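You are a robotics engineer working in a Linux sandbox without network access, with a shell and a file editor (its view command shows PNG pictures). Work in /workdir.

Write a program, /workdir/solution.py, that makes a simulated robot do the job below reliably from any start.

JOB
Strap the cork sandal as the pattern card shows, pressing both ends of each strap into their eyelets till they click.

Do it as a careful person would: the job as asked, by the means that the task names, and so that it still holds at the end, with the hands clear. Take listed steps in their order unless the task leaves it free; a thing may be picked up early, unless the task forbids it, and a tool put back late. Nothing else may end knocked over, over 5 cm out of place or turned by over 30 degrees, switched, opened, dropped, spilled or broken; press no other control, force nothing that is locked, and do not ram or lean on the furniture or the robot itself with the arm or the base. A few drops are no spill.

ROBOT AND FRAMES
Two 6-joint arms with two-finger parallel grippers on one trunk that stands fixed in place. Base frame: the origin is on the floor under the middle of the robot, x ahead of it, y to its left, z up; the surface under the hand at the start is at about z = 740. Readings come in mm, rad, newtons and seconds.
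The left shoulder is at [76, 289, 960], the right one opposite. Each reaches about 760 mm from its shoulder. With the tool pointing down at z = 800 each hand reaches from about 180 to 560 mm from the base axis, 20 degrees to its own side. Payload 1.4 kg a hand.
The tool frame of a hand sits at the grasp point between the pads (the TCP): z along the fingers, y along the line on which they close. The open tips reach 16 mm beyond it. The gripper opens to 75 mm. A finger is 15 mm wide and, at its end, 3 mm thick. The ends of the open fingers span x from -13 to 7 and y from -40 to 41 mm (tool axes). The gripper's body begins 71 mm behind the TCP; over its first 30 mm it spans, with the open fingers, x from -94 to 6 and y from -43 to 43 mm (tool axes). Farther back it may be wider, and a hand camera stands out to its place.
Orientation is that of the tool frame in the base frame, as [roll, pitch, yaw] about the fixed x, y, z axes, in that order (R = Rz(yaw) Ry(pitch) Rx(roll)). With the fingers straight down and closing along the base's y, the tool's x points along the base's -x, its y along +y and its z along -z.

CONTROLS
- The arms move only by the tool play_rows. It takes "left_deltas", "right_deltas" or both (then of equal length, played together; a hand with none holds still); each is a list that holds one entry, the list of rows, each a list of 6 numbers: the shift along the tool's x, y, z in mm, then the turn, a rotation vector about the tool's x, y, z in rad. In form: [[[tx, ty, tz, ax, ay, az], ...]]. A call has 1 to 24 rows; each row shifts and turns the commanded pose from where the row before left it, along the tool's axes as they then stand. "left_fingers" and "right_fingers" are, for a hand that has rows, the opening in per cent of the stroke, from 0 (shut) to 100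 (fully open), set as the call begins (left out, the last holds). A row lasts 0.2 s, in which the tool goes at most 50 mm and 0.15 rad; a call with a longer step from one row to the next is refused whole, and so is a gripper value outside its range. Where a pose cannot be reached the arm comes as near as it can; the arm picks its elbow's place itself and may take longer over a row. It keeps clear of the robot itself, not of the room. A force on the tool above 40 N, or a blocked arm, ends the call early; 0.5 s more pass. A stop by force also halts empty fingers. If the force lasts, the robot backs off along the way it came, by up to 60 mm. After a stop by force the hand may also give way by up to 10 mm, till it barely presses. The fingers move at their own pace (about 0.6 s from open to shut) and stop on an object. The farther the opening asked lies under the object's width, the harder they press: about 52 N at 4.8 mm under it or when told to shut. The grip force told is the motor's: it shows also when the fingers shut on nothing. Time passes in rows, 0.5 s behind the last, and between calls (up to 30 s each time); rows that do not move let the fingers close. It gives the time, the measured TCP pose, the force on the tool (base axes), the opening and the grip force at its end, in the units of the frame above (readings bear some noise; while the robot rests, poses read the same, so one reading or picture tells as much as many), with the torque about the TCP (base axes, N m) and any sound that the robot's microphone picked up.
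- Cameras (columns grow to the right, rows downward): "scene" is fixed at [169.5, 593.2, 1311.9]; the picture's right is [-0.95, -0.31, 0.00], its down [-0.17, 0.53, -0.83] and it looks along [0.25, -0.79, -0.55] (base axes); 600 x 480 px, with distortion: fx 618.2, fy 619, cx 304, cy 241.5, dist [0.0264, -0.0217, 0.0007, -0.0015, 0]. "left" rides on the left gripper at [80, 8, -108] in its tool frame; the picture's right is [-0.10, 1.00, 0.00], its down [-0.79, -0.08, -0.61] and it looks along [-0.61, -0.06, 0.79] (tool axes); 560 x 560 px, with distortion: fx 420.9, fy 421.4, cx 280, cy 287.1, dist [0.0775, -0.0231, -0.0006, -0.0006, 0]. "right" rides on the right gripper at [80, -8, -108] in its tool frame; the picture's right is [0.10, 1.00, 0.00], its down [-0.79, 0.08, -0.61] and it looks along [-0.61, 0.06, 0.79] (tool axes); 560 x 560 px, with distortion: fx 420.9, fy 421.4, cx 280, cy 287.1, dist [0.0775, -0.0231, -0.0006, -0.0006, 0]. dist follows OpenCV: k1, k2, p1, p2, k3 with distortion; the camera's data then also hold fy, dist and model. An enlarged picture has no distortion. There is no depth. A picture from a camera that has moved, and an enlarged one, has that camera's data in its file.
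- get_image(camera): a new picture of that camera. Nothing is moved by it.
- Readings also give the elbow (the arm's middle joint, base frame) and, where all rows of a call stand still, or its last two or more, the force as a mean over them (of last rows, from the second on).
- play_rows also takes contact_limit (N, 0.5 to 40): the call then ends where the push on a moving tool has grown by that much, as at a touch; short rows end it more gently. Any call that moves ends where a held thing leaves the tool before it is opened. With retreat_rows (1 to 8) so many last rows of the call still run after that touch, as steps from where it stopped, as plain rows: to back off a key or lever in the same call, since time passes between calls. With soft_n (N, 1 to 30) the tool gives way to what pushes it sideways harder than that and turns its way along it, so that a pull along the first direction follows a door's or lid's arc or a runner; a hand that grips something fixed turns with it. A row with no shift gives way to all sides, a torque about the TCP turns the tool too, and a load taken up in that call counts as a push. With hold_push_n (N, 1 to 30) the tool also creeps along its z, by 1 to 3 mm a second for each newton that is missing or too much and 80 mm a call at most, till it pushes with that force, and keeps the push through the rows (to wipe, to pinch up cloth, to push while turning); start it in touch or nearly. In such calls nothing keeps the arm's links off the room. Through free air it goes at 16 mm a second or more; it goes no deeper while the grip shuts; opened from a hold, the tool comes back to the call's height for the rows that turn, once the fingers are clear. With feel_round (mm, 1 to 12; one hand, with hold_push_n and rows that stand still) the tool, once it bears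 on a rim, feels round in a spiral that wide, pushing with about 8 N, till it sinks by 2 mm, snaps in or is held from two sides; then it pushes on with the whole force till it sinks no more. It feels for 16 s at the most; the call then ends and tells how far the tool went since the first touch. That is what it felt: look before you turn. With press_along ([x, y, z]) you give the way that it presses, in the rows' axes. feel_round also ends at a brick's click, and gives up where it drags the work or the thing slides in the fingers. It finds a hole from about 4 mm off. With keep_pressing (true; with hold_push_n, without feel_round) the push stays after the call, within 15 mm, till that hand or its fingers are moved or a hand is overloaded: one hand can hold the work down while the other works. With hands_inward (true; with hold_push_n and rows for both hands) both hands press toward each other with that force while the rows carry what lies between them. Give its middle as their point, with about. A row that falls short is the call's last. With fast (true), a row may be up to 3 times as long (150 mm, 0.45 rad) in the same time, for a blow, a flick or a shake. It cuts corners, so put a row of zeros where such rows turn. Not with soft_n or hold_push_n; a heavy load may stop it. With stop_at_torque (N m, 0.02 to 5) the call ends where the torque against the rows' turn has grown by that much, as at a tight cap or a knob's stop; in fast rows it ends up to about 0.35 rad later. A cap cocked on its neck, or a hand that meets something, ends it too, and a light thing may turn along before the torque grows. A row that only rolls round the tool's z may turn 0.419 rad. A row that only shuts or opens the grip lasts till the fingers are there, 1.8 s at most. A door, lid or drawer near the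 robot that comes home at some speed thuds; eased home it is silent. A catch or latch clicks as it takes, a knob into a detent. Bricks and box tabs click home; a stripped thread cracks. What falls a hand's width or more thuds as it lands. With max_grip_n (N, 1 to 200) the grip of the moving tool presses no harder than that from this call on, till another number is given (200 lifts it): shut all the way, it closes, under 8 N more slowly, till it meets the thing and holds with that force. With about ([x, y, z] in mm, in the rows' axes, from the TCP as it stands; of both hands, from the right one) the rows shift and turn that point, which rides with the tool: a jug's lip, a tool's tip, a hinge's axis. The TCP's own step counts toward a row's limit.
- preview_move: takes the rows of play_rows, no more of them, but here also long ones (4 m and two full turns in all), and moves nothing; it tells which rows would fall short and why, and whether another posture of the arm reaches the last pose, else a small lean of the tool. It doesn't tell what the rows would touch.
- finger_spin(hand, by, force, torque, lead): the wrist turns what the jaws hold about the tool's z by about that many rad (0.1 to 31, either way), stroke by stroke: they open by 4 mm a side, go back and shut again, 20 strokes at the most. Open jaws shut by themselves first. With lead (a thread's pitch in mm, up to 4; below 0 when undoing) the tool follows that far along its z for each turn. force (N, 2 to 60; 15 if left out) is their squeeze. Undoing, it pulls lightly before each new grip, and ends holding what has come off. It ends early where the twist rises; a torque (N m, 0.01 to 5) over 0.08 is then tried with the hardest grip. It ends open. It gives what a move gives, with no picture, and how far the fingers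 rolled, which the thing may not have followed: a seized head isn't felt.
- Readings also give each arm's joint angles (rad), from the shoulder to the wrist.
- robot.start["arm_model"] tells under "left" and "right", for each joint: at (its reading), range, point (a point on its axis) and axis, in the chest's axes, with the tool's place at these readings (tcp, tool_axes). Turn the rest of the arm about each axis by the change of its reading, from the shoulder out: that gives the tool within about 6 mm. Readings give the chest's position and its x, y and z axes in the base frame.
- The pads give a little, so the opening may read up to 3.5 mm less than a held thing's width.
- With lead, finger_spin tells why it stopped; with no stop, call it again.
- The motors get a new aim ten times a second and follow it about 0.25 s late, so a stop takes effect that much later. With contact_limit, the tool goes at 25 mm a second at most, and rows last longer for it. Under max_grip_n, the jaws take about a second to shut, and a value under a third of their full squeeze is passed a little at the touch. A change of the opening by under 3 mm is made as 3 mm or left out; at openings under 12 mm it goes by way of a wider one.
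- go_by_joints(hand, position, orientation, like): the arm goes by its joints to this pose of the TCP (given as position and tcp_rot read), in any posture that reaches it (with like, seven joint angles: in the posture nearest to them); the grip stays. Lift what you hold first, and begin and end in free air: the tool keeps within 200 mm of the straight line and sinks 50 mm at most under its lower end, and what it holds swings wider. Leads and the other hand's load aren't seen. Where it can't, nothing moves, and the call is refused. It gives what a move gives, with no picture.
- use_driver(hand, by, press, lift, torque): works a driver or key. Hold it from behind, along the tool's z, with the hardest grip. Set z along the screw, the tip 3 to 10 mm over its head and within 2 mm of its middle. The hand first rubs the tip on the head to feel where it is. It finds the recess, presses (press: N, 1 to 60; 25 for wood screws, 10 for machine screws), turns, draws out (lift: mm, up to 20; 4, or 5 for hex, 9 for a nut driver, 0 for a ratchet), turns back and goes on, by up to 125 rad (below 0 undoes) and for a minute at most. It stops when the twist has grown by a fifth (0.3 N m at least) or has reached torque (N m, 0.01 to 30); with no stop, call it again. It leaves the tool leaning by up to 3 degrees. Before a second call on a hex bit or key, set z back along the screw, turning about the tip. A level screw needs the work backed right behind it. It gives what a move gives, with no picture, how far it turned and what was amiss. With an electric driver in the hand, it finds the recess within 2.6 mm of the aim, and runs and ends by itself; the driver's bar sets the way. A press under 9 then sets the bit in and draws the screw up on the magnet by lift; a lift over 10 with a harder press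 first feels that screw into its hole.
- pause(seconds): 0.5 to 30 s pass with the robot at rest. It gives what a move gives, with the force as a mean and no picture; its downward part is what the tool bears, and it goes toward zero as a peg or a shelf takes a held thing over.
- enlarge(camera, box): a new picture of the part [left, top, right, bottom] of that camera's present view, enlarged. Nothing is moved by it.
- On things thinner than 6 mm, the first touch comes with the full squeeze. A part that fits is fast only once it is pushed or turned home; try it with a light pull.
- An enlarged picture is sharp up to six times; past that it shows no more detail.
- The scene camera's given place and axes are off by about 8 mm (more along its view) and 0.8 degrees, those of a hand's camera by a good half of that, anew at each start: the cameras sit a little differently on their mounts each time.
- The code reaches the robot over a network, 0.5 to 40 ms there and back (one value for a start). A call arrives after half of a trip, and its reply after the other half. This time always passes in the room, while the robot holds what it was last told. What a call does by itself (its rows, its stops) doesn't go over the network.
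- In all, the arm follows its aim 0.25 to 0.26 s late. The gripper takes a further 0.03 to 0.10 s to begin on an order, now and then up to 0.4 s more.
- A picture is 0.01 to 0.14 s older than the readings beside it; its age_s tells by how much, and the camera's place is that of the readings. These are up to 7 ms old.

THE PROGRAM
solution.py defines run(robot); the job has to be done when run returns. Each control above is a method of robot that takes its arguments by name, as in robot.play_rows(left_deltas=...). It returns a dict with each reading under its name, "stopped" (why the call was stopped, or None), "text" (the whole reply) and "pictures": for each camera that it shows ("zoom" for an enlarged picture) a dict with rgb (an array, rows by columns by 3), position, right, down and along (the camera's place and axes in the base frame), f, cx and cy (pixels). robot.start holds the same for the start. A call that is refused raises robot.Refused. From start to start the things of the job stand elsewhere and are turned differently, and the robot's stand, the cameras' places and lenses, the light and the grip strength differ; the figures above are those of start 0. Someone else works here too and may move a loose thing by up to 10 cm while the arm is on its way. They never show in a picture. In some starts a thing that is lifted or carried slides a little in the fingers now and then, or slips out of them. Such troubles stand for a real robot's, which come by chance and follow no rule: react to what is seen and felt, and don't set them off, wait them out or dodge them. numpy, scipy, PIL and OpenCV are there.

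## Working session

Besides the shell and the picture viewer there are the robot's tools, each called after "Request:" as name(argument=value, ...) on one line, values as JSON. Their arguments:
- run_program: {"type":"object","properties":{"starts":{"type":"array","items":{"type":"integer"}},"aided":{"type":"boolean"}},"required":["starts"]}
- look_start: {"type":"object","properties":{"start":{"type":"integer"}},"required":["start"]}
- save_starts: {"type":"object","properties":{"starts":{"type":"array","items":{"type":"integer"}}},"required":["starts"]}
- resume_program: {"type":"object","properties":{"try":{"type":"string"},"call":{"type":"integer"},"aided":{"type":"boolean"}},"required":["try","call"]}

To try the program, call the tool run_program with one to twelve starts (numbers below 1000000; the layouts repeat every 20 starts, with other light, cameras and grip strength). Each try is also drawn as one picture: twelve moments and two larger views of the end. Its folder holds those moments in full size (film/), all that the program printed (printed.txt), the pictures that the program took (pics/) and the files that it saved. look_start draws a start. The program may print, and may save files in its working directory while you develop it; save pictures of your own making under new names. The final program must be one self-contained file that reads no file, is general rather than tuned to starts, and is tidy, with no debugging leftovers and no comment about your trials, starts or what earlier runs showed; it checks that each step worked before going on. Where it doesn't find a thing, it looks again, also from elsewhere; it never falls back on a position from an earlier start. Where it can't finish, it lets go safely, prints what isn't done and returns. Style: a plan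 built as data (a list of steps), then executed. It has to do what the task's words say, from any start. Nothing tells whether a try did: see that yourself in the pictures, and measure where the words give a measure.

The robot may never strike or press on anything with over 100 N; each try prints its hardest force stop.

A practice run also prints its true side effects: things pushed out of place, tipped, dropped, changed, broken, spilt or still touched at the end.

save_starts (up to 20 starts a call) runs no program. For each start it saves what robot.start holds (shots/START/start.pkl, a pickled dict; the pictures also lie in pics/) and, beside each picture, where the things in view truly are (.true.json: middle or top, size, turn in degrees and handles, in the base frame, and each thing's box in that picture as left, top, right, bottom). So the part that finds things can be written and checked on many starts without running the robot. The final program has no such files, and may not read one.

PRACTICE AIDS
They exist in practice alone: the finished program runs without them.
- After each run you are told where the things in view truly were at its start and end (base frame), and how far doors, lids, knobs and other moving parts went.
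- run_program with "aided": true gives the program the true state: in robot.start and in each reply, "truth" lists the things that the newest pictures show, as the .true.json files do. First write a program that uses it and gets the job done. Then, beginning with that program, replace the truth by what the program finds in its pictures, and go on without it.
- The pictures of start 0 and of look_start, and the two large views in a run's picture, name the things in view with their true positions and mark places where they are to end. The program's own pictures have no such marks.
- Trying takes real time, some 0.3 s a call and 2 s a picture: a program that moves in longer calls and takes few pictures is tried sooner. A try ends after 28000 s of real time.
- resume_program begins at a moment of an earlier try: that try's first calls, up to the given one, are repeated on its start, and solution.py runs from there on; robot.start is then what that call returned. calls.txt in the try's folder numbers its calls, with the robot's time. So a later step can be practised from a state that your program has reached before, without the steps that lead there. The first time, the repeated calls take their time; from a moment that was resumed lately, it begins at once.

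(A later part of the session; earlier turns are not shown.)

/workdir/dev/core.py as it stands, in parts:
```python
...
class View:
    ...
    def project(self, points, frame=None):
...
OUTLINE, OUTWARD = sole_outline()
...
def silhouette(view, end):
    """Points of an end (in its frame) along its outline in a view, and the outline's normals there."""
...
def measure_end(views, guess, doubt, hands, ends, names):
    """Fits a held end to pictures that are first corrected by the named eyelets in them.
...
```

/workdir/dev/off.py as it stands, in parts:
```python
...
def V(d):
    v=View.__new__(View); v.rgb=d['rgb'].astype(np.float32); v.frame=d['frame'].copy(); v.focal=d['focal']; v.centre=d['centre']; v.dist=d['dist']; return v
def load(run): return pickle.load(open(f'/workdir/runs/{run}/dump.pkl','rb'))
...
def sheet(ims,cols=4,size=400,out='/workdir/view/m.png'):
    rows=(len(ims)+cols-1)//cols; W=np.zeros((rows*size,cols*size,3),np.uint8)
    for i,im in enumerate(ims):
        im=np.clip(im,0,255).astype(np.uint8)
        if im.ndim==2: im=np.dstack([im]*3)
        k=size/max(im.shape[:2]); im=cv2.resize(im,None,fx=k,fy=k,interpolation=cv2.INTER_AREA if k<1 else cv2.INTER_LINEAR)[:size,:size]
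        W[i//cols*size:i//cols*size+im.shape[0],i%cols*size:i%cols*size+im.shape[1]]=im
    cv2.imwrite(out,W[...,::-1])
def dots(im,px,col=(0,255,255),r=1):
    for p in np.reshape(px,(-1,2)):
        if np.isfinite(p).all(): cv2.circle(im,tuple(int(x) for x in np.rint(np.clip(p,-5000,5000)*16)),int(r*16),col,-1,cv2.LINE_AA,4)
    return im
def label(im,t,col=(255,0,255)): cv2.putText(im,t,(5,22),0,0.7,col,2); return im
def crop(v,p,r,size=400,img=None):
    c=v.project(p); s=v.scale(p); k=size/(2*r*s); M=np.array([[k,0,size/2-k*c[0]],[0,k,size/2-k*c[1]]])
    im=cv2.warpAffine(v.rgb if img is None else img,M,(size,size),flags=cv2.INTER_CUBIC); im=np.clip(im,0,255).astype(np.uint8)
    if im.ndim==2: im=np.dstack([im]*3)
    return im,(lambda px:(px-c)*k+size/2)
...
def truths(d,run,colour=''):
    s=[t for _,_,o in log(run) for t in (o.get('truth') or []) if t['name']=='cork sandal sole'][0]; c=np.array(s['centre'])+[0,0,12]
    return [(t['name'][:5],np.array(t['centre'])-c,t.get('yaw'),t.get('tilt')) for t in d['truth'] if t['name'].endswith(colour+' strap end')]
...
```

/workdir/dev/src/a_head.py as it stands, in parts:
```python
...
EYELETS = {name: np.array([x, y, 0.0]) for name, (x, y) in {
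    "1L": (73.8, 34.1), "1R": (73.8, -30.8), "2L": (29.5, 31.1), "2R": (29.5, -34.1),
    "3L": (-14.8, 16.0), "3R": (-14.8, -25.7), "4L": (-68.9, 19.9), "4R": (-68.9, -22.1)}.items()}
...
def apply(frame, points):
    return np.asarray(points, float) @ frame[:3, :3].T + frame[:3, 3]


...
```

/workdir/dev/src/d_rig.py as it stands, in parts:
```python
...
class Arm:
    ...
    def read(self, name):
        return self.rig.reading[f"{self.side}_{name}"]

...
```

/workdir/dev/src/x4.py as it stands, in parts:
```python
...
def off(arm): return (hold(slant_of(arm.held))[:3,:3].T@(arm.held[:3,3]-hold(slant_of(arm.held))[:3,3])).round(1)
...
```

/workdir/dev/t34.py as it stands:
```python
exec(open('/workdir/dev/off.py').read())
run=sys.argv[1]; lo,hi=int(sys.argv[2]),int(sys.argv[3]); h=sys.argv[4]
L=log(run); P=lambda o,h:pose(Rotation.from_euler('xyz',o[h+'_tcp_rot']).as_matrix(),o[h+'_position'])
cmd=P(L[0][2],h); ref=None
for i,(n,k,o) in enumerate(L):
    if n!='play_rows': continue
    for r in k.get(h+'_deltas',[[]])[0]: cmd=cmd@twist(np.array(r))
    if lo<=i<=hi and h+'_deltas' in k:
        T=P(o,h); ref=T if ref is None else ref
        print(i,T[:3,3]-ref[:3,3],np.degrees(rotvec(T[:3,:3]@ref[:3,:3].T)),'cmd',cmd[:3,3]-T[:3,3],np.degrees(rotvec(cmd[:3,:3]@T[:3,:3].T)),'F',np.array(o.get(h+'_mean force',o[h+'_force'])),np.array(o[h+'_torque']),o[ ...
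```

View /workdir/runs/030_start9/film.png

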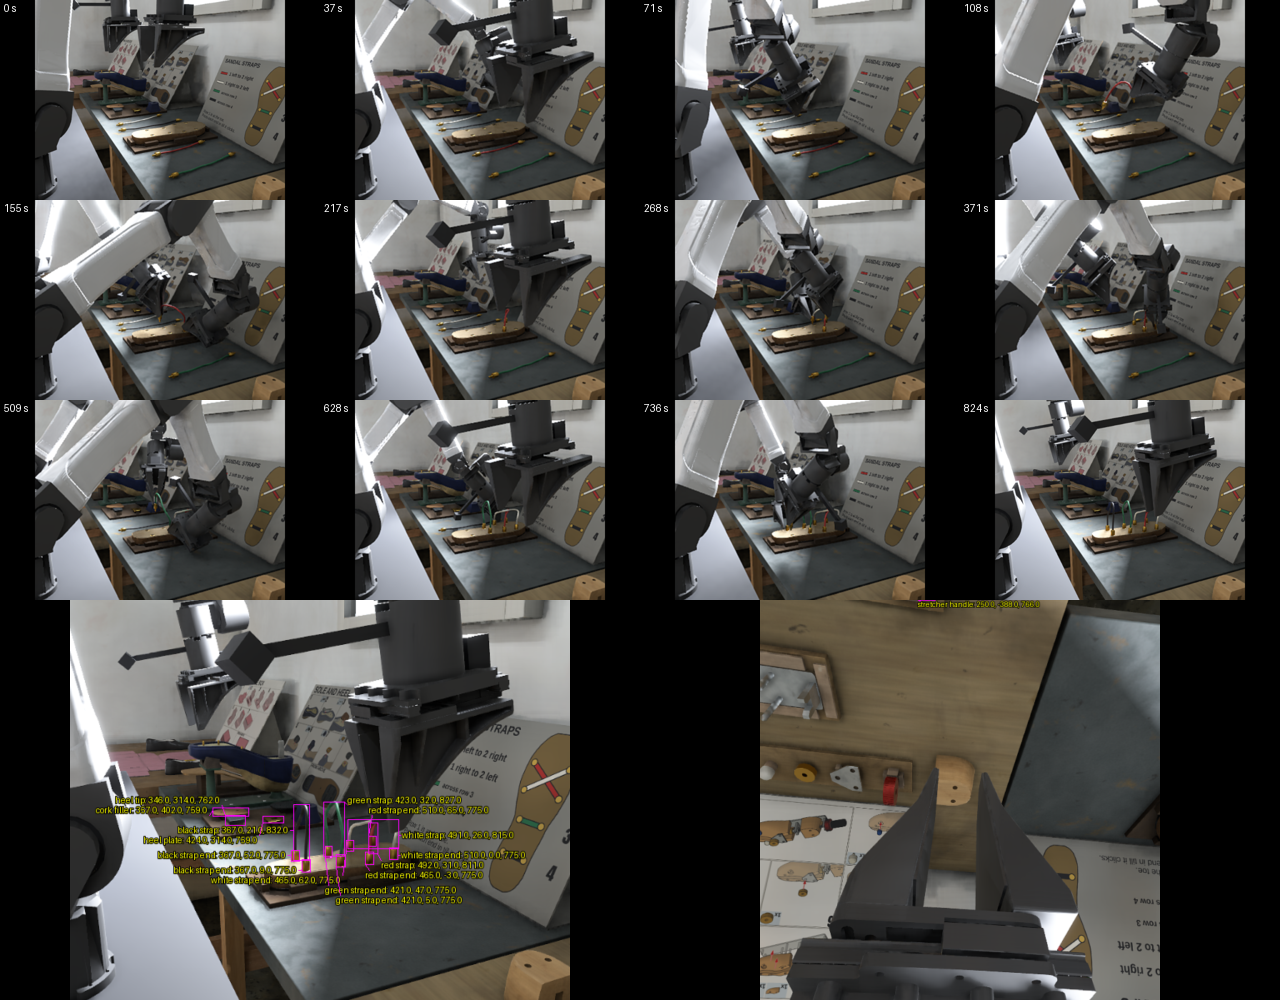

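```bash
cd /workdir && cut -c1-150 runs/030_start0/printed.txt | head -52; echo; cut -c1-150 runs/030_start9/printed.txt | head -52;  python3 dev/t34.py 030_start2 203 216 left | cut -c1-200
```

```text
1 find the sole [] t 5.9 4
34 calibrate the left hand [] t 42.1 12
71 calibrate the right hand [] t 81.7 22
87 pick up the red strap [('right', 10.6, [1.0, 0.0, -1.1])] t 101.3 25
111 take the red strap's other end [('left', 10.6, [0.2, 0.0, 0.2]), ('right', 10.6, [1.0, 0.0, -1.1])] t 135.7 33
  115 2R pred [  5.2 -18.6  12.2] tip [  5.1 -16.7  14.5] [0. 3.] [14. 38.] [2 1] ([5.5, -18.9, 14.0], 1)
  119 2R pred [ 0.5 -0.5  2.3] tip [ 1.1 -2.1  1.8] [1. 1.] [ 8. 29.] [2 1] ([0.5, -3.9, 1.0], 3)
  122 2R pred [-0.1 -0.9  2. ] tip [ 0.8 -1.3  2. ] [ 0. -0.] [ 8. 30.] [2 1] ([0.5, -1.9, 2.0], 4)
  143 press False 20 [ 0.9  1.1 -0.8] [ 0.9 -0.  -8.4] depth 6.2
  161 press True 11 [ 0.9 -0.  -8.4] [ 0.1  1.2 -9.9] depth 8.6
  185 press False 20 [ 0.1  1.2 -9.9] [ -0.    1.5 -10.7] depth 8.2
189 press the red strap's first end in [('left', 10.6, [0.2, 0.0, 0.2])] t 233.3 36
  196 1L pred [ 0.  -0.2 10.8] tip [-3.3 -1.4 11.7] [-0.  1.] [41. 33.] [3 2] ([-2.8, -1.1, 12.0], 0)
  201 1L pred [-0.1  0.1  2.5] tip [0.1 0.5 2.3] [0. 0.] [31. 28.] [3 1] ([1.2, 0.9, 2.0], 1)
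  217 press True 15 [-0.5 -0.3 -1.5] [ -1.6   0.5 -10.6] depth 13.9
223 press the red strap's other end in [] t 274.3 38
261 pick up the white strap [('right', 10.6, [-0.0, 0.0, -0.3])] t 323.2 52
284 take the white strap's other end [('left', 10.6, [-0.4, 0.0, 0.8]), ('right', 10.6, [-0.0, 0.0, -0.3])] t 352.2 59
  288 1R pred [  5.5 -17.5   9.9] tip [  4.1 -17.8  13.2] [-0. -1.] [11. 36.] [0 1] ([6.2, -18.2, 12.0], 0)
  292 1R pred [ 0.4 -0.7  2.1] tip [ 0.5 -1.   2.2] [ 0. -0.] [13. 38.] [0 1] ([3.2, -1.2, 1.0], 1)
  309 press True 16 [-0.7  1.8 -0.6] [-0.5  1.5 -7.7] depth 5.3
  336 press False 20 [-0.5  1.5 -7.7] [-0.6  1.1 -9.8] depth 7.7
340 press the white strap's first end in [('left', 10.6, [-0.4, 0.0, 0.8])] t 424.1 62
  347 2L pred [ 1.1  0.8 10.7] tip [ 0.7 -0.2 10.5] [1. 1.] [31. 41.] [2 2] ([0.5, 0.9, 10.0], 1)
  351 2L pred [-0.4  0.5  2.8] tip [0.1 0.7 3.1] [-0. -1.] [31. 35.] [2 2] ([0.5, 1.9, 2.0], 1)
  367 press True 15 [-0.2  0.3 -2.4] [ -2.   -1.6 -10.7] depth 13.1
373 press the white strap's other end in [] t 463.9 64
388 pick up the green strap [('right', 10.6, [0.6, 0.0, -0.0])] t 483.1 66
411 take the green strap's other end [('left', 10.6, [-0.4, 0.0, -0.5]), ('right', 10.6, [0.6, 0.0, -0.0])] t 513.2 75
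  415 3R pred [  5.7 -17.9  11.9] tip [  6.3 -20.8  12.4] [ 0. -2.] [ 7. 35.] [2 1] ([6.8, -20.3, 12.0], 0)
  422 3R pred [ 0.4 -0.1  4.2] tip [0.4 0.3 4.5] [ 0. -0.] [ 4. 33.] [2 2] ([0.8, 0.7, 4.0], 2)
  429 3R pred [-0.4 -0.5  3.2] tip [-1.  -0.2  2.7] [-0. -0.] [ 4. 34.] [2 2] ([-0.2, -0.3, 2.0], 2)
  433 3R pred [-0.1 -0.9  3.1] tip [-0.5 -0.6  3.2] [ 0. -1.] [ 5. 36.] [2 2] ([-0.2, -0.3, 3.0], 2)
  448 press True 14 [ 0.1  0.6 -1. ] [  0.1  -1.1 -10.1] depth 7.0
  472 press False 20 [  0.1  -1.1 -10.1] [ -1.2   0.  -10.6] depth 7.4
476 press the green strap's first end in [('left', 10.6, [-0.4, 0.0, -0.5])] t 589.0 79
  484 3L pred [-0.7  0.6  9.7] tip [-0.4  1.6 10.5] [ 0. -0.] [32. 24.] [1 1] ([-0.2, 2.0, 10.0], 0)
  491 3L pred [-1.2  1.3  2.1] tip [-1.7  1.2  1.6] [ 0. -1.] [28. 16.] [0 0] ([-1.2, 1.0, 1.0], 0)
  496 3L pred [-1.2  1.6  1.9] tip [-1.2  1.2  1.5] [ 0. -0.] [27. 20.] [0 0] ([-1.2, 2.0, 1.0], 0)
  501 3L pred [-1.3  1.7  2. ] tip [-1.4  1.5  1.4] [ 0. -0.] [27. 29.] [0 0] ([-1.2, 2.0, 1.0], 0)
  506 3L pred [-1.3  1.7  2. ] tip [-1.8  1.4  1.2] [-0.  0.] [27. 21.] [0 1] ([-1.2, 2.0, 1.0], 0)
  511 3L pred [-0.7  0.9  2.5] tip [-1.6  1.   1.6] [-0.  0.] [22. 22.] [1 0] ([-1.2, 1.0, 2.0], 1)
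  516 3L pred [-0.5  0.7  2.9] tip [-1.2  0.3  3.2] [-0. -1.] [29. 18.] [1 0] ([-0.2, 1.0, 3.0], 1)
  521 3L pred [-0.3  0.6  3. ] tip [-0.7 -0.1  3.4] [-0. -1.] [29. 24.] [1 0] ([-0.2, 0.0, 3.0], 0)
  526 3L pred [-0.4  0.6  3. ] tip [-0.8  0.3  3.4] [-1.  0.] [29. 34.] [1 1] ([-0.2, 0.0, 3.0], 0)
  542 press True 15 [-0.1  0.1 -1.8] [ -1.2   0.6 -10.6] depth 13.2
548 press the green strap's other end in [] t 658.1 86
566 pick up the black strap [('left', 10.6, [1.0, 0.0, 0.2])] t 681.1 90
679 take the black strap's other end [('left', 10.6, [1.0, 0.0, 0.2]), ('right', 10.4, [0.6, 0.0, -0.6])] t 717.5 102
  683 4L pred [10.9 15.7 12.5] tip [13.1 15.7 14.9] [ 0. -0.] [12. 41.] [1 1] ([12.9, 17.1, 14.0], 1)
  686 4L pred [0.6 1.  3.6] tip [1.9 1.3 2.7] [0. 1.] [ 2. 34.] [1 2] ([0.9, 2.1, 3.0], 0)
  693 4L pred [0.4 0.9 3.7] tip [-2.2  0.7  3.8] [-0.  1.] [ 7. 38.] [1 1] ([-2.1, 1.1, 4.0], 1)

1 find the sole [] t 5.8 4
34 calibrate the left hand [] t 42.3 13
70 calibrate the right hand [] t 80.3 22
85 pick up the red strap [('right', 10.5, [0.3, 0.0, -0.1])] t 99.0 23
108 take the red strap's other end [('left', 10.5, [-1.7, 0.0, -0.1]), ('right', 10.5, [0.3, 0.0, -0.1])] t 127.0 31
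  112 2R pred [  5.6 -19.1   9.7] tip [  4.8 -17.1   8.8] [-1.  0.] [10. 43.] [2 0] ([5.5, -18.9, 10.0], 1)
  115 2R pred [  5.8 -19.4   9.6] tip [  4.5 -18.1   9.7] [-0.  0.] [ 8. 37.] [2 1] ([5.5, -18.9, 9.0], 1)
  121 2R pred [-0.1 -0.8  2.5] tip [ 1.1 -3.2  1.7] [ 1. -1.] [ 4. 39.] [2 1] ([1.5, -3.9, 1.0], 1)
  126 2R pred [ 0.5 -0.6  2.5] tip [ 1.4 -1.   2.9] [-1. -0.] [ 4. 37.] [2 1] ([1.5, -0.9, 3.0], 2)
  130 2R pred [-0.2 -0.4  3.2] tip [-0.1 -1.4  2.2] [ 0. -0.] [ 4. 34.] [2 1] ([-0.5, -1.9, 2.0], 1)
  144 press True 13 [ 0.4  0.  -1.3] [  1.4  -2.1 -10.8] depth 10.3
148 press the red strap's first end in [('left', 10.5, [-1.7, 0.0, -0.1])] t 170.7 36
  155 1L pred [ 1.1 -1.5 11.7] tip [-0.5 -2.5 13. ] [1. 1.] [39. 39.] [3 1] ([0.2, -2.1, 13.0], 1)
  162 1L pred [-0.1 -0.3  3.5] tip [-0.  -0.2  3.5] [1. 0.] [34. 38.] [3 2] ([1.2, -0.1, 3.0], 1)
  176 press True 13 [-0.4  0.6 -1.8] [ -1.5   1.  -10.2] depth 12.8
182 press the red strap's other end in [] t 211.9 38
197 pick up the white strap [('left', 10.5, [0.7, 0.0, 0.4])] t 230.9 39
219 take the white strap's other end [('left', 10.5, [0.7, 0.0, 0.4]), ('right', 10.5, [0.2, 0.0, -0.8])] t 257.3 46
220 press the white strap's first end in [('left', 10.5, [0.7, 0.0, 0.4]), ('right', 10.5, [0.2, 0.0, -0.8])] t 261.8 48
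Could not press the white strap's first end in: a hand fell short of its pose
  225 2L pred [ 3.7 18.3 12.3] tip [ 7.3 15.9 13.8] [ 1. -1.] [13. 38.] [0 1] ([3.5, 14.9, 16.0], 1)
  232 2L pred [-0.9  0.9  1.3] tip [-1.5 -0.3  1.5] [-0.  0.] [ 8. 27.] [1 0] ([-4.5, 0.9, 2.0], 1)
  236 2L pred [-1.8  4.  -0.4] tip [-5.3  3.9 -1.7] [-0.  1.] [10. 25.] [1 1] ([-5.5, 3.9, 0.0], 2)
  243 2L pred [1.9 0.9 3.9] tip [1.4 2.8 4.4] [-0.  1.] [ 7. 36.] [1 1] ([1.5, 3.9, 4.0], 1)
  250 2L pred [0.8 1.  3.4] tip [1.  1.6 2.8] [0. 0.] [ 5. 35.] [1 1] ([0.5, 1.9, 3.0], 1)
  264 press True 13 [-0.1  0.  -1.1] [ -0.4  -0.3 -10.8] depth 9.4
  291 press False 20 [ -0.4  -0.3 -10.8] [ -0.2   0.6 -11.7] depth 11.4
295 press the white strap's first end in [('right', 10.5, [0.2, 0.0, -0.8])] t 344.3 53
  302 1R pred [-0.2 -0.8 10.9] tip [-1.2 -2.9 12.8] [-0.  0.] [32. 29.] [1 1] ([-0.8, -2.2, 12.0], 0)
  305 1R pred [-0.  -0.6  3.1] tip [ 0.8 -2.   2.7] [-1. -0.] [34. 29.] [1 1] ([1.2, -1.2, 3.0], 0)
  310 1R pred [-0.3 -0.4  3.5] tip [-0.2 -1.2  3. ] [0. 0.] [34. 30.] [1 1] ([0.2, -0.2, 3.0], 1)
  324 press True 13 [ 0.1 -0.3 -0.9] [ -0.6  -0.3 -11.3] depth 15.2
330 press the white strap's other end in [] t 383.9 55
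346 pick up the green strap [('right', 10.5, [0.1, 0.0, -0.0])] t 403.3 56
369 take the green strap's other end [('left', 10.5, [1.3, 0.0, 0.4]), ('right', 10.5, [0.1, 0.0, -0.0])] t 430.7 64
  373 3R pred [  5.3 -16.9  11.2] tip [  7.3 -14.9  15. ] [-0. -1.] [ 6. 39.] [2 1] ([6.8, -19.3, 13.0], 0)
  377 3R pred [ 0.7 -0.9  3. ] tip [ 0.5 -1.7  2.6] [-0. -1.] [ 1. 35.] [2 1] ([-0.2, -6.3, 0.0], 1)
  383 3R pred [ 0.1 -0.5  3.1] tip [-0.6 -1.1  2.3] [-0.  0.] [ 1. 34.] [2 2] ([-1.2, -4.3, 0.0], 2)
  392 press False 8 [-1.   0.4  1.3] [-1.2  0.4  1.3] depth -1.5
  399 3R pred [ 0.4 -0.7  3.9] tip [-0.5 -0.3  4. ] [-0. -1.] [ 2. 42.] [2 1] ([-1.2, -2.3, 2.0], 2)
  414 press True 14 [0.8 1.9 0.7] [ 1.5  1.1 -8.7] depth 7.5
  441 press False 20 [ 1.5  1.1 -8.7] [ 0.5  2.  -9.2] depth 9.3
445 press the green strap's first end in [('left', 10.5, [1.3, 0.0, 0.4])] t 520.9 69
  452 3L pred [ 1.2 -0.7 12.2] tip [ 2.7 -0.6 12.7] [-0.  1.] [29. 21.] [1 1] ([1.8, -1.0, 12.0], 1)
  459 3L pred [ 0.4 -0.2  2.7] tip [-0.6 -0.7  2.7] [-1.  1.] [25. 22.] [1 0] ([-1.2, -1.0, 3.0], 0)
  464 3L pred [ 0.6 -0.3  2.8] tip [-0.6 -0.7  3. ] [-0. -0.] [29. 36.] [1 0] ([-1.2, -1.0, 3.0], 0)
  469 3L pred [ 0.7 -0.3  2.8] tip [-0.1 -1.   3.1] [ 1. -1.] [30. 22.] [1 1] ([-1.2, -1.0, 3.0], 0)
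  476 3L pred [-1.4 -0.1  2. ] tip [-1.3 -0.   1.4] [0. 0.] [25. 24.] [0 0] ([-1.2, 1.0, 1.0], 1)
  483 3L pred [-1.1 -0.2  3. ] tip [-1.1  1.2  2.3] [-1.  1.] [29. 25.] [1 0] ([-1.2, 1.0, 2.0], 1)
  488 3L pred [-1.  -0.3  3.1] tip [-0.9  0.9  2.6] [-1.  0.] [30. 28.] [1 0] ([-1.2, 0.0, 2.0], 1)
  493 3L pred [-0.9 -0.3  3.2] tip [-0.6  0.1  1.8] [-4.  2.] [22. 12.] [1 0] ([-1.2, 0.0, 2.0], 1)
493 press the green strap's other end in [('left', 10.5, [0.2, 0.2, -0.3])] t 558.3 74
203 [0. 0. 0.] [0. 0. 0.] cmd [ 2.78  2.29 -2.07] [ 0.54 -0.83  0.73] F [ 1.  -1.   2.4] [ 0.06  0.12 -0.05] 10.7 
204 [ 0.   0.1 -0.5] [ 0.07 -0.08 -0.04] cmd [ 1.85  3.03 -3.73] [ 0.95 -0.39  0.84] F [-0.09 -0.54  3.35] [ 0.03  0.18 -0.01] 10.7 
205 [ 0.3  0.  -1.7] [0.47 0.51 0.03] cmd [-1.91  5.19 -7.49] [1.43 0.18 0.81] F [-5.11  3.04  4.71] [-0.01  0.04 -0.04] 10.7 
206 [-0.9  0.5 -4.1] [ 0.17  0.24 -0.09] cmd [-12.24  11.45 -17.78] [3.75 3.6  0.85] F [ 4.78 -4.11  4.51] [0.04 0.02 0.01] 10.7 
207 [-1.2  0.1 -4.8] [0.46 0.26 0.08] cmd [-10.83  12.04 -18.72] [3.82 3.35 0.93] F [-5.33  3.48  5.98] [-0.06  0.02 -0.08] 10.7 
208 [-3.7 -0.2 -8.4] [1.07 0.95 0.11] cmd [-23.74  22.58 -31.05] [6.11 6.94 0.93] F [ 2.08 -1.68  9.85] [-0.05  0.02 -0.06] 10.7 
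209 [-4.  -0.4 -9. ] [1.12 0.89 0.09] cmd [-22.64  22.75 -31.12] [5.98 6.63 1.04] F [-0.37  0.51 11.22] [-0.04 -0.04 -0.09] 10.7 
210 [-3.3  1.  -9.6] [1.12 0.99 0.23] cmd [-26.96  24.55 -34.95] [6.72 7.43 1.03] F [-2.64  1.47 12.16] [ 0.   -0.04 -0.01] 10.7 
211 [ -3.9   0.7 -10.4] [1.24 1.19 0.14] cmd [-34.9   30.29 -41.94] [7.98 9.32 1.07] F [ 3.25 -2.86 12.75] [ 0.02  0.   -0.01] 10.7 
212 [ -4.3   0.8 -13.2] [1.19 0.9  0.25] cmd [-34.39  30.79 -41.3 ] [8.16 9.41 1.09] F [ 2.82 -2.85  9.83] [-0.13 -0.07 -0.07] 10.7 snap
213 [ -4.2   1.2 -15.3] [1.36 1.05 0.25] cmd [-38.32  33.61 -44.93] [ 8.87 10.22  1.16] F [ 0.68 -1.06 13.17] [-0.12 -0.04 -0.03] 10.7 
214 [ -6.3   2.5 -18.4] [1.46 1.29 0.23] cmd [-43.91  38.16 -50.  ] [10.23 11.87  1.25] F [ 3.18 -3.15 15.5 ] [-0.08  0.01 -0.01] 10.7 
215 [ -3.2   1.  -13.8] [1.03 0.47 0.34] cmd [-22.52  21.07 -32.7 ] [5.78 6.36 0.92] F [-4.2  1.8 11.3] [-0.02 -0.08  0.01] 10.7 
216 [-0.8 -0.8 -9.5] [ 0.39 -0.62  0.32] cmd [ 0.57  4.19 -6.4 ] [1.18 0.27 0.77] F [ 1.9 -1.2  5.4] [ 0.13  0.2  -0.02] 10.7 
```

```bash
cd /workdir && cat > dev/t40.py <<'EOF'
exec(open('/workdir/dev/off.py').read())
ims=[]
for a in sys.argv[1:]:
    run,ns=a.split(':'); D=load(run)
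    for n in ns.split(','):
        d=[d for d in D if d['name']=='measure_end' and d['n']==int(n)][0]
        views=[V(v) for v in d['args'][0]]; e,l,c=measure_end(views,*d['args'][1:])
        t=min(truths(d,run),key=lambda t:np.linalg.norm(t[1]-e[:3,3]))
        print(run,n,e[:3,3]-t[1],np.round(l),c)
        for v in views:
            im,f=crop(v,e[:3,3],17); im=np.clip(im*(200/np.percentile(im,95)),0,255).astype(np.uint8)
            dots(im,f(v.project(apply(e,silhouette(v,e)[0]))),r=1)
            dots(im,f(v.project(apply(e,[(3.5*np.cos(a),3.5*np.sin(a),-13) for a in np.arange(20)*np.pi/10]))),(255,0,255),r=1)
            ims.append(label(im,n))
sheet(ims,4,400)
EOF
python3 dev/t40.py 030_start9:373,377,112,225 030_start0:115,288 030_start2:117,122 && echo ok
```

```text
030_start9 373 [0.59 4.72 1.99] [ 6. 39.] [np.int64(2), np.int64(1)]
030_start9 377 [0.77 4.75 2.65] [ 1. 35.] [np.int64(2), np.int64(1)]
030_start9 112 [-0.55  1.74 -1.16] [10. 43.] [np.int64(2), 0]
030_start9 225 [ 3.48  1.19 -2.16] [13. 38.] [0, np.int64(1)]
030_start0 115 [-0.45  1.42  0.48] [14. 38.] [np.int64(2), np.int64(1)]
030_start0 288 [-2.06  0.58  1.18] [11. 36.] [0, np.int64(1)]
030_start2 117 [-0.63  1.3   0.52] [13. 41.] [np.int64(2), np.int64(1)]
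030_start2 122 [-1.38  1.79  0.76] [ 0. 41.] [np.int64(3), np.int64(1)]
ok
```

View /workdir/view/m.png

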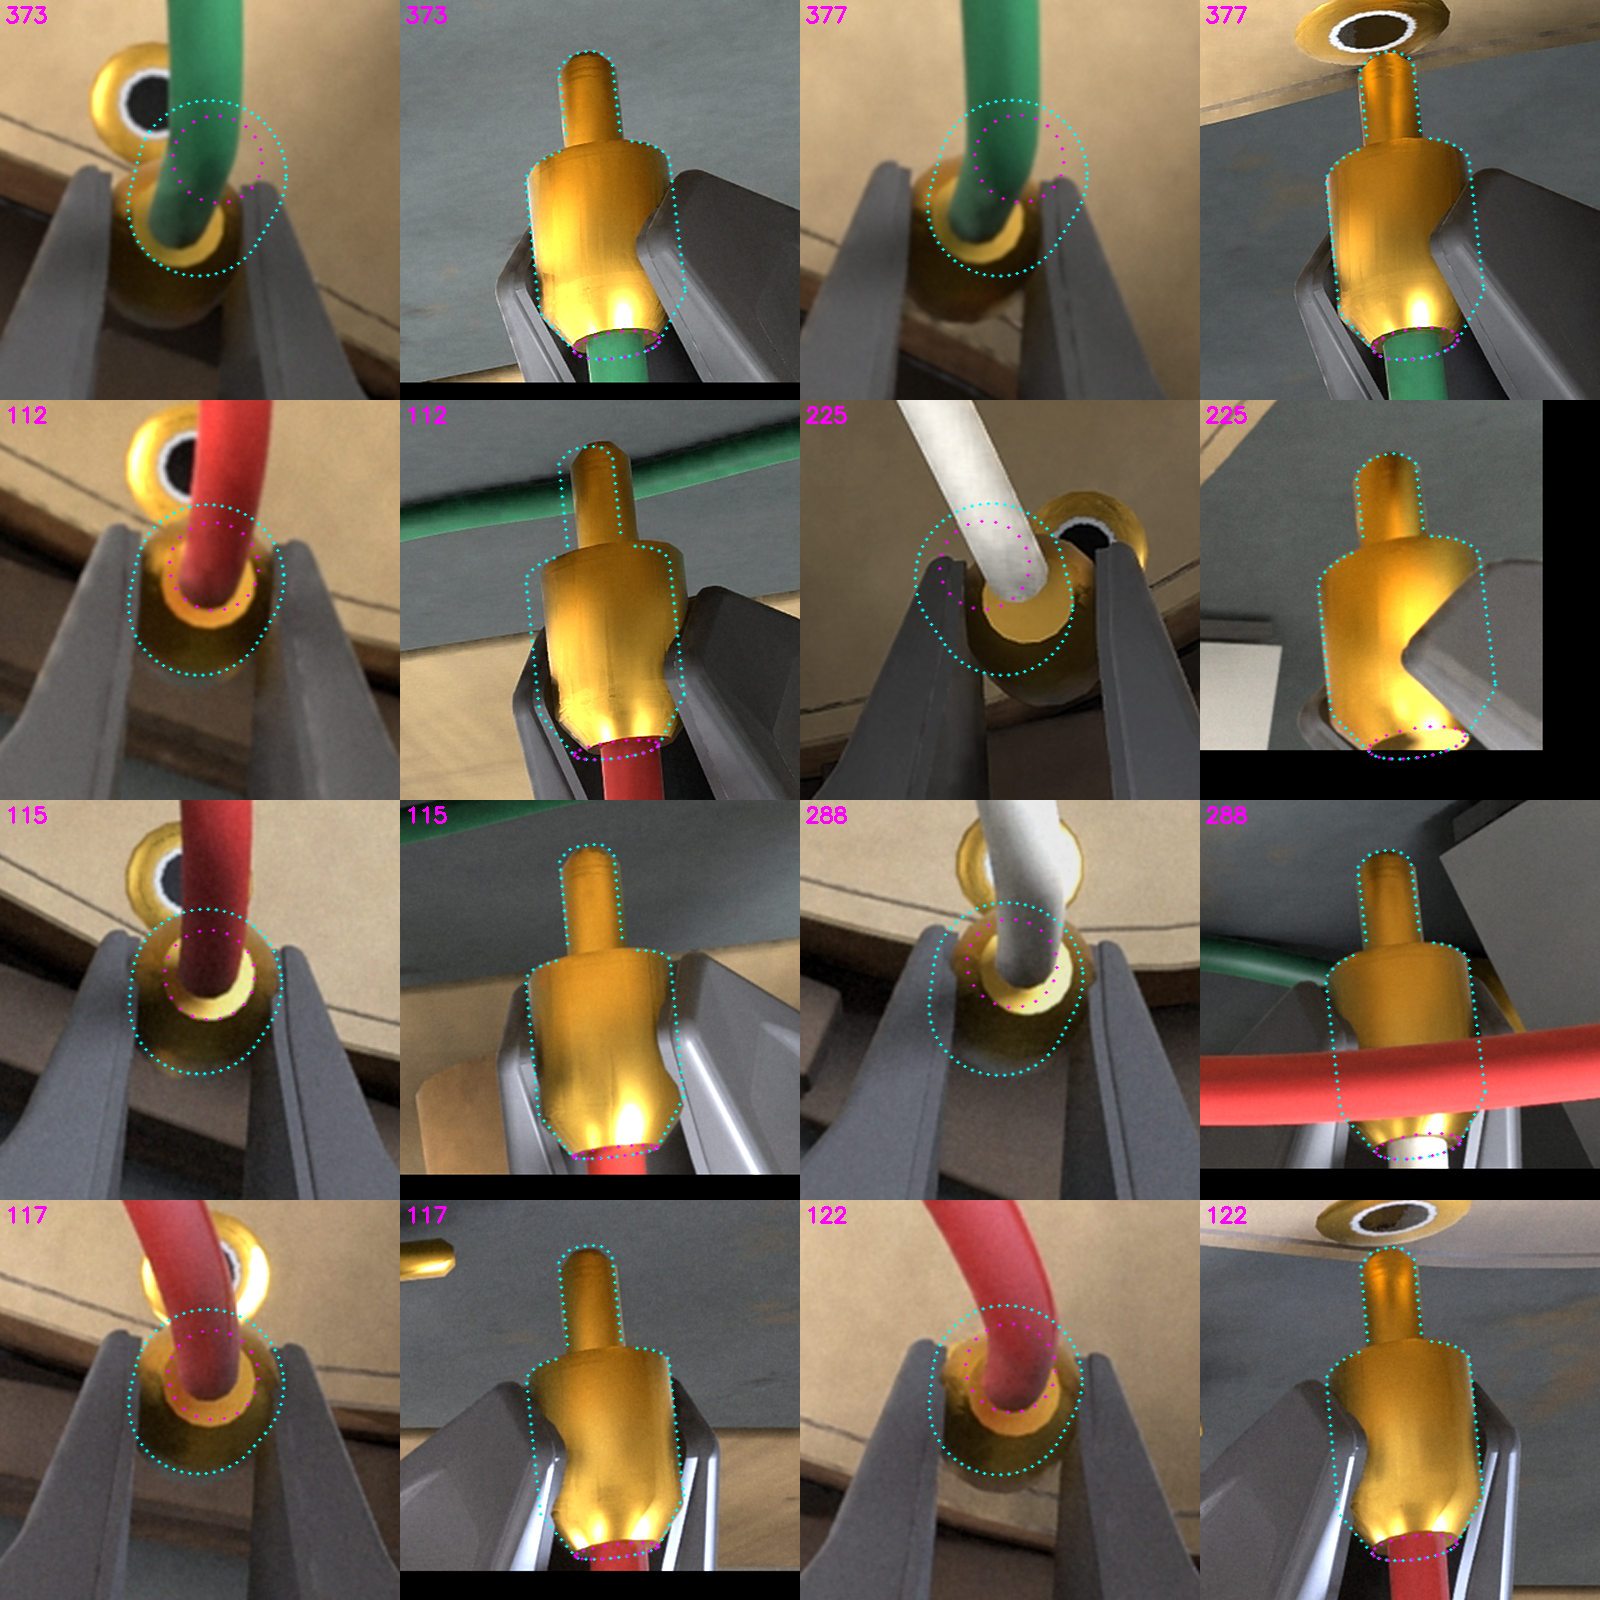

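```bash
cd /workdir && cat > dev/t41.py <<'EOF'
exec(open('/workdir/dev/off.py').read())
ims=[]
for a in sys.argv[1:]:
    run,ns=a.split(':'); D=load(run)
    for n in ns.split(','):
        d=[d for d in D if d['name']=='measure_end' and d['n']==int(n)][0]
        for v in d['args'][0]:
            v=V(v); im=np.clip(v.rgb*(220/np.percentile(v.rgb,95)),0,255).astype(np.uint8)
            for k in d['args'][-1]: dots(im,v.project(EYELETS[k]+[(6.5*np.cos(a),6.5*np.sin(a),.5) for a in np.arange(12)*np.pi/6]),r=1.5)
            dots(im,v.project(OUTLINE),(255,0,255),r=1.5)
            ims.append(label(im,n+' %s'%[int(c) for c in d['out'][2]]))
sheet(ims,4,400)
EOF
python3 dev/t41.py 030_start9:232,459,483,688,112 030_start0:292,757 030_start2:129 && echo ok
```

```text
ok
```

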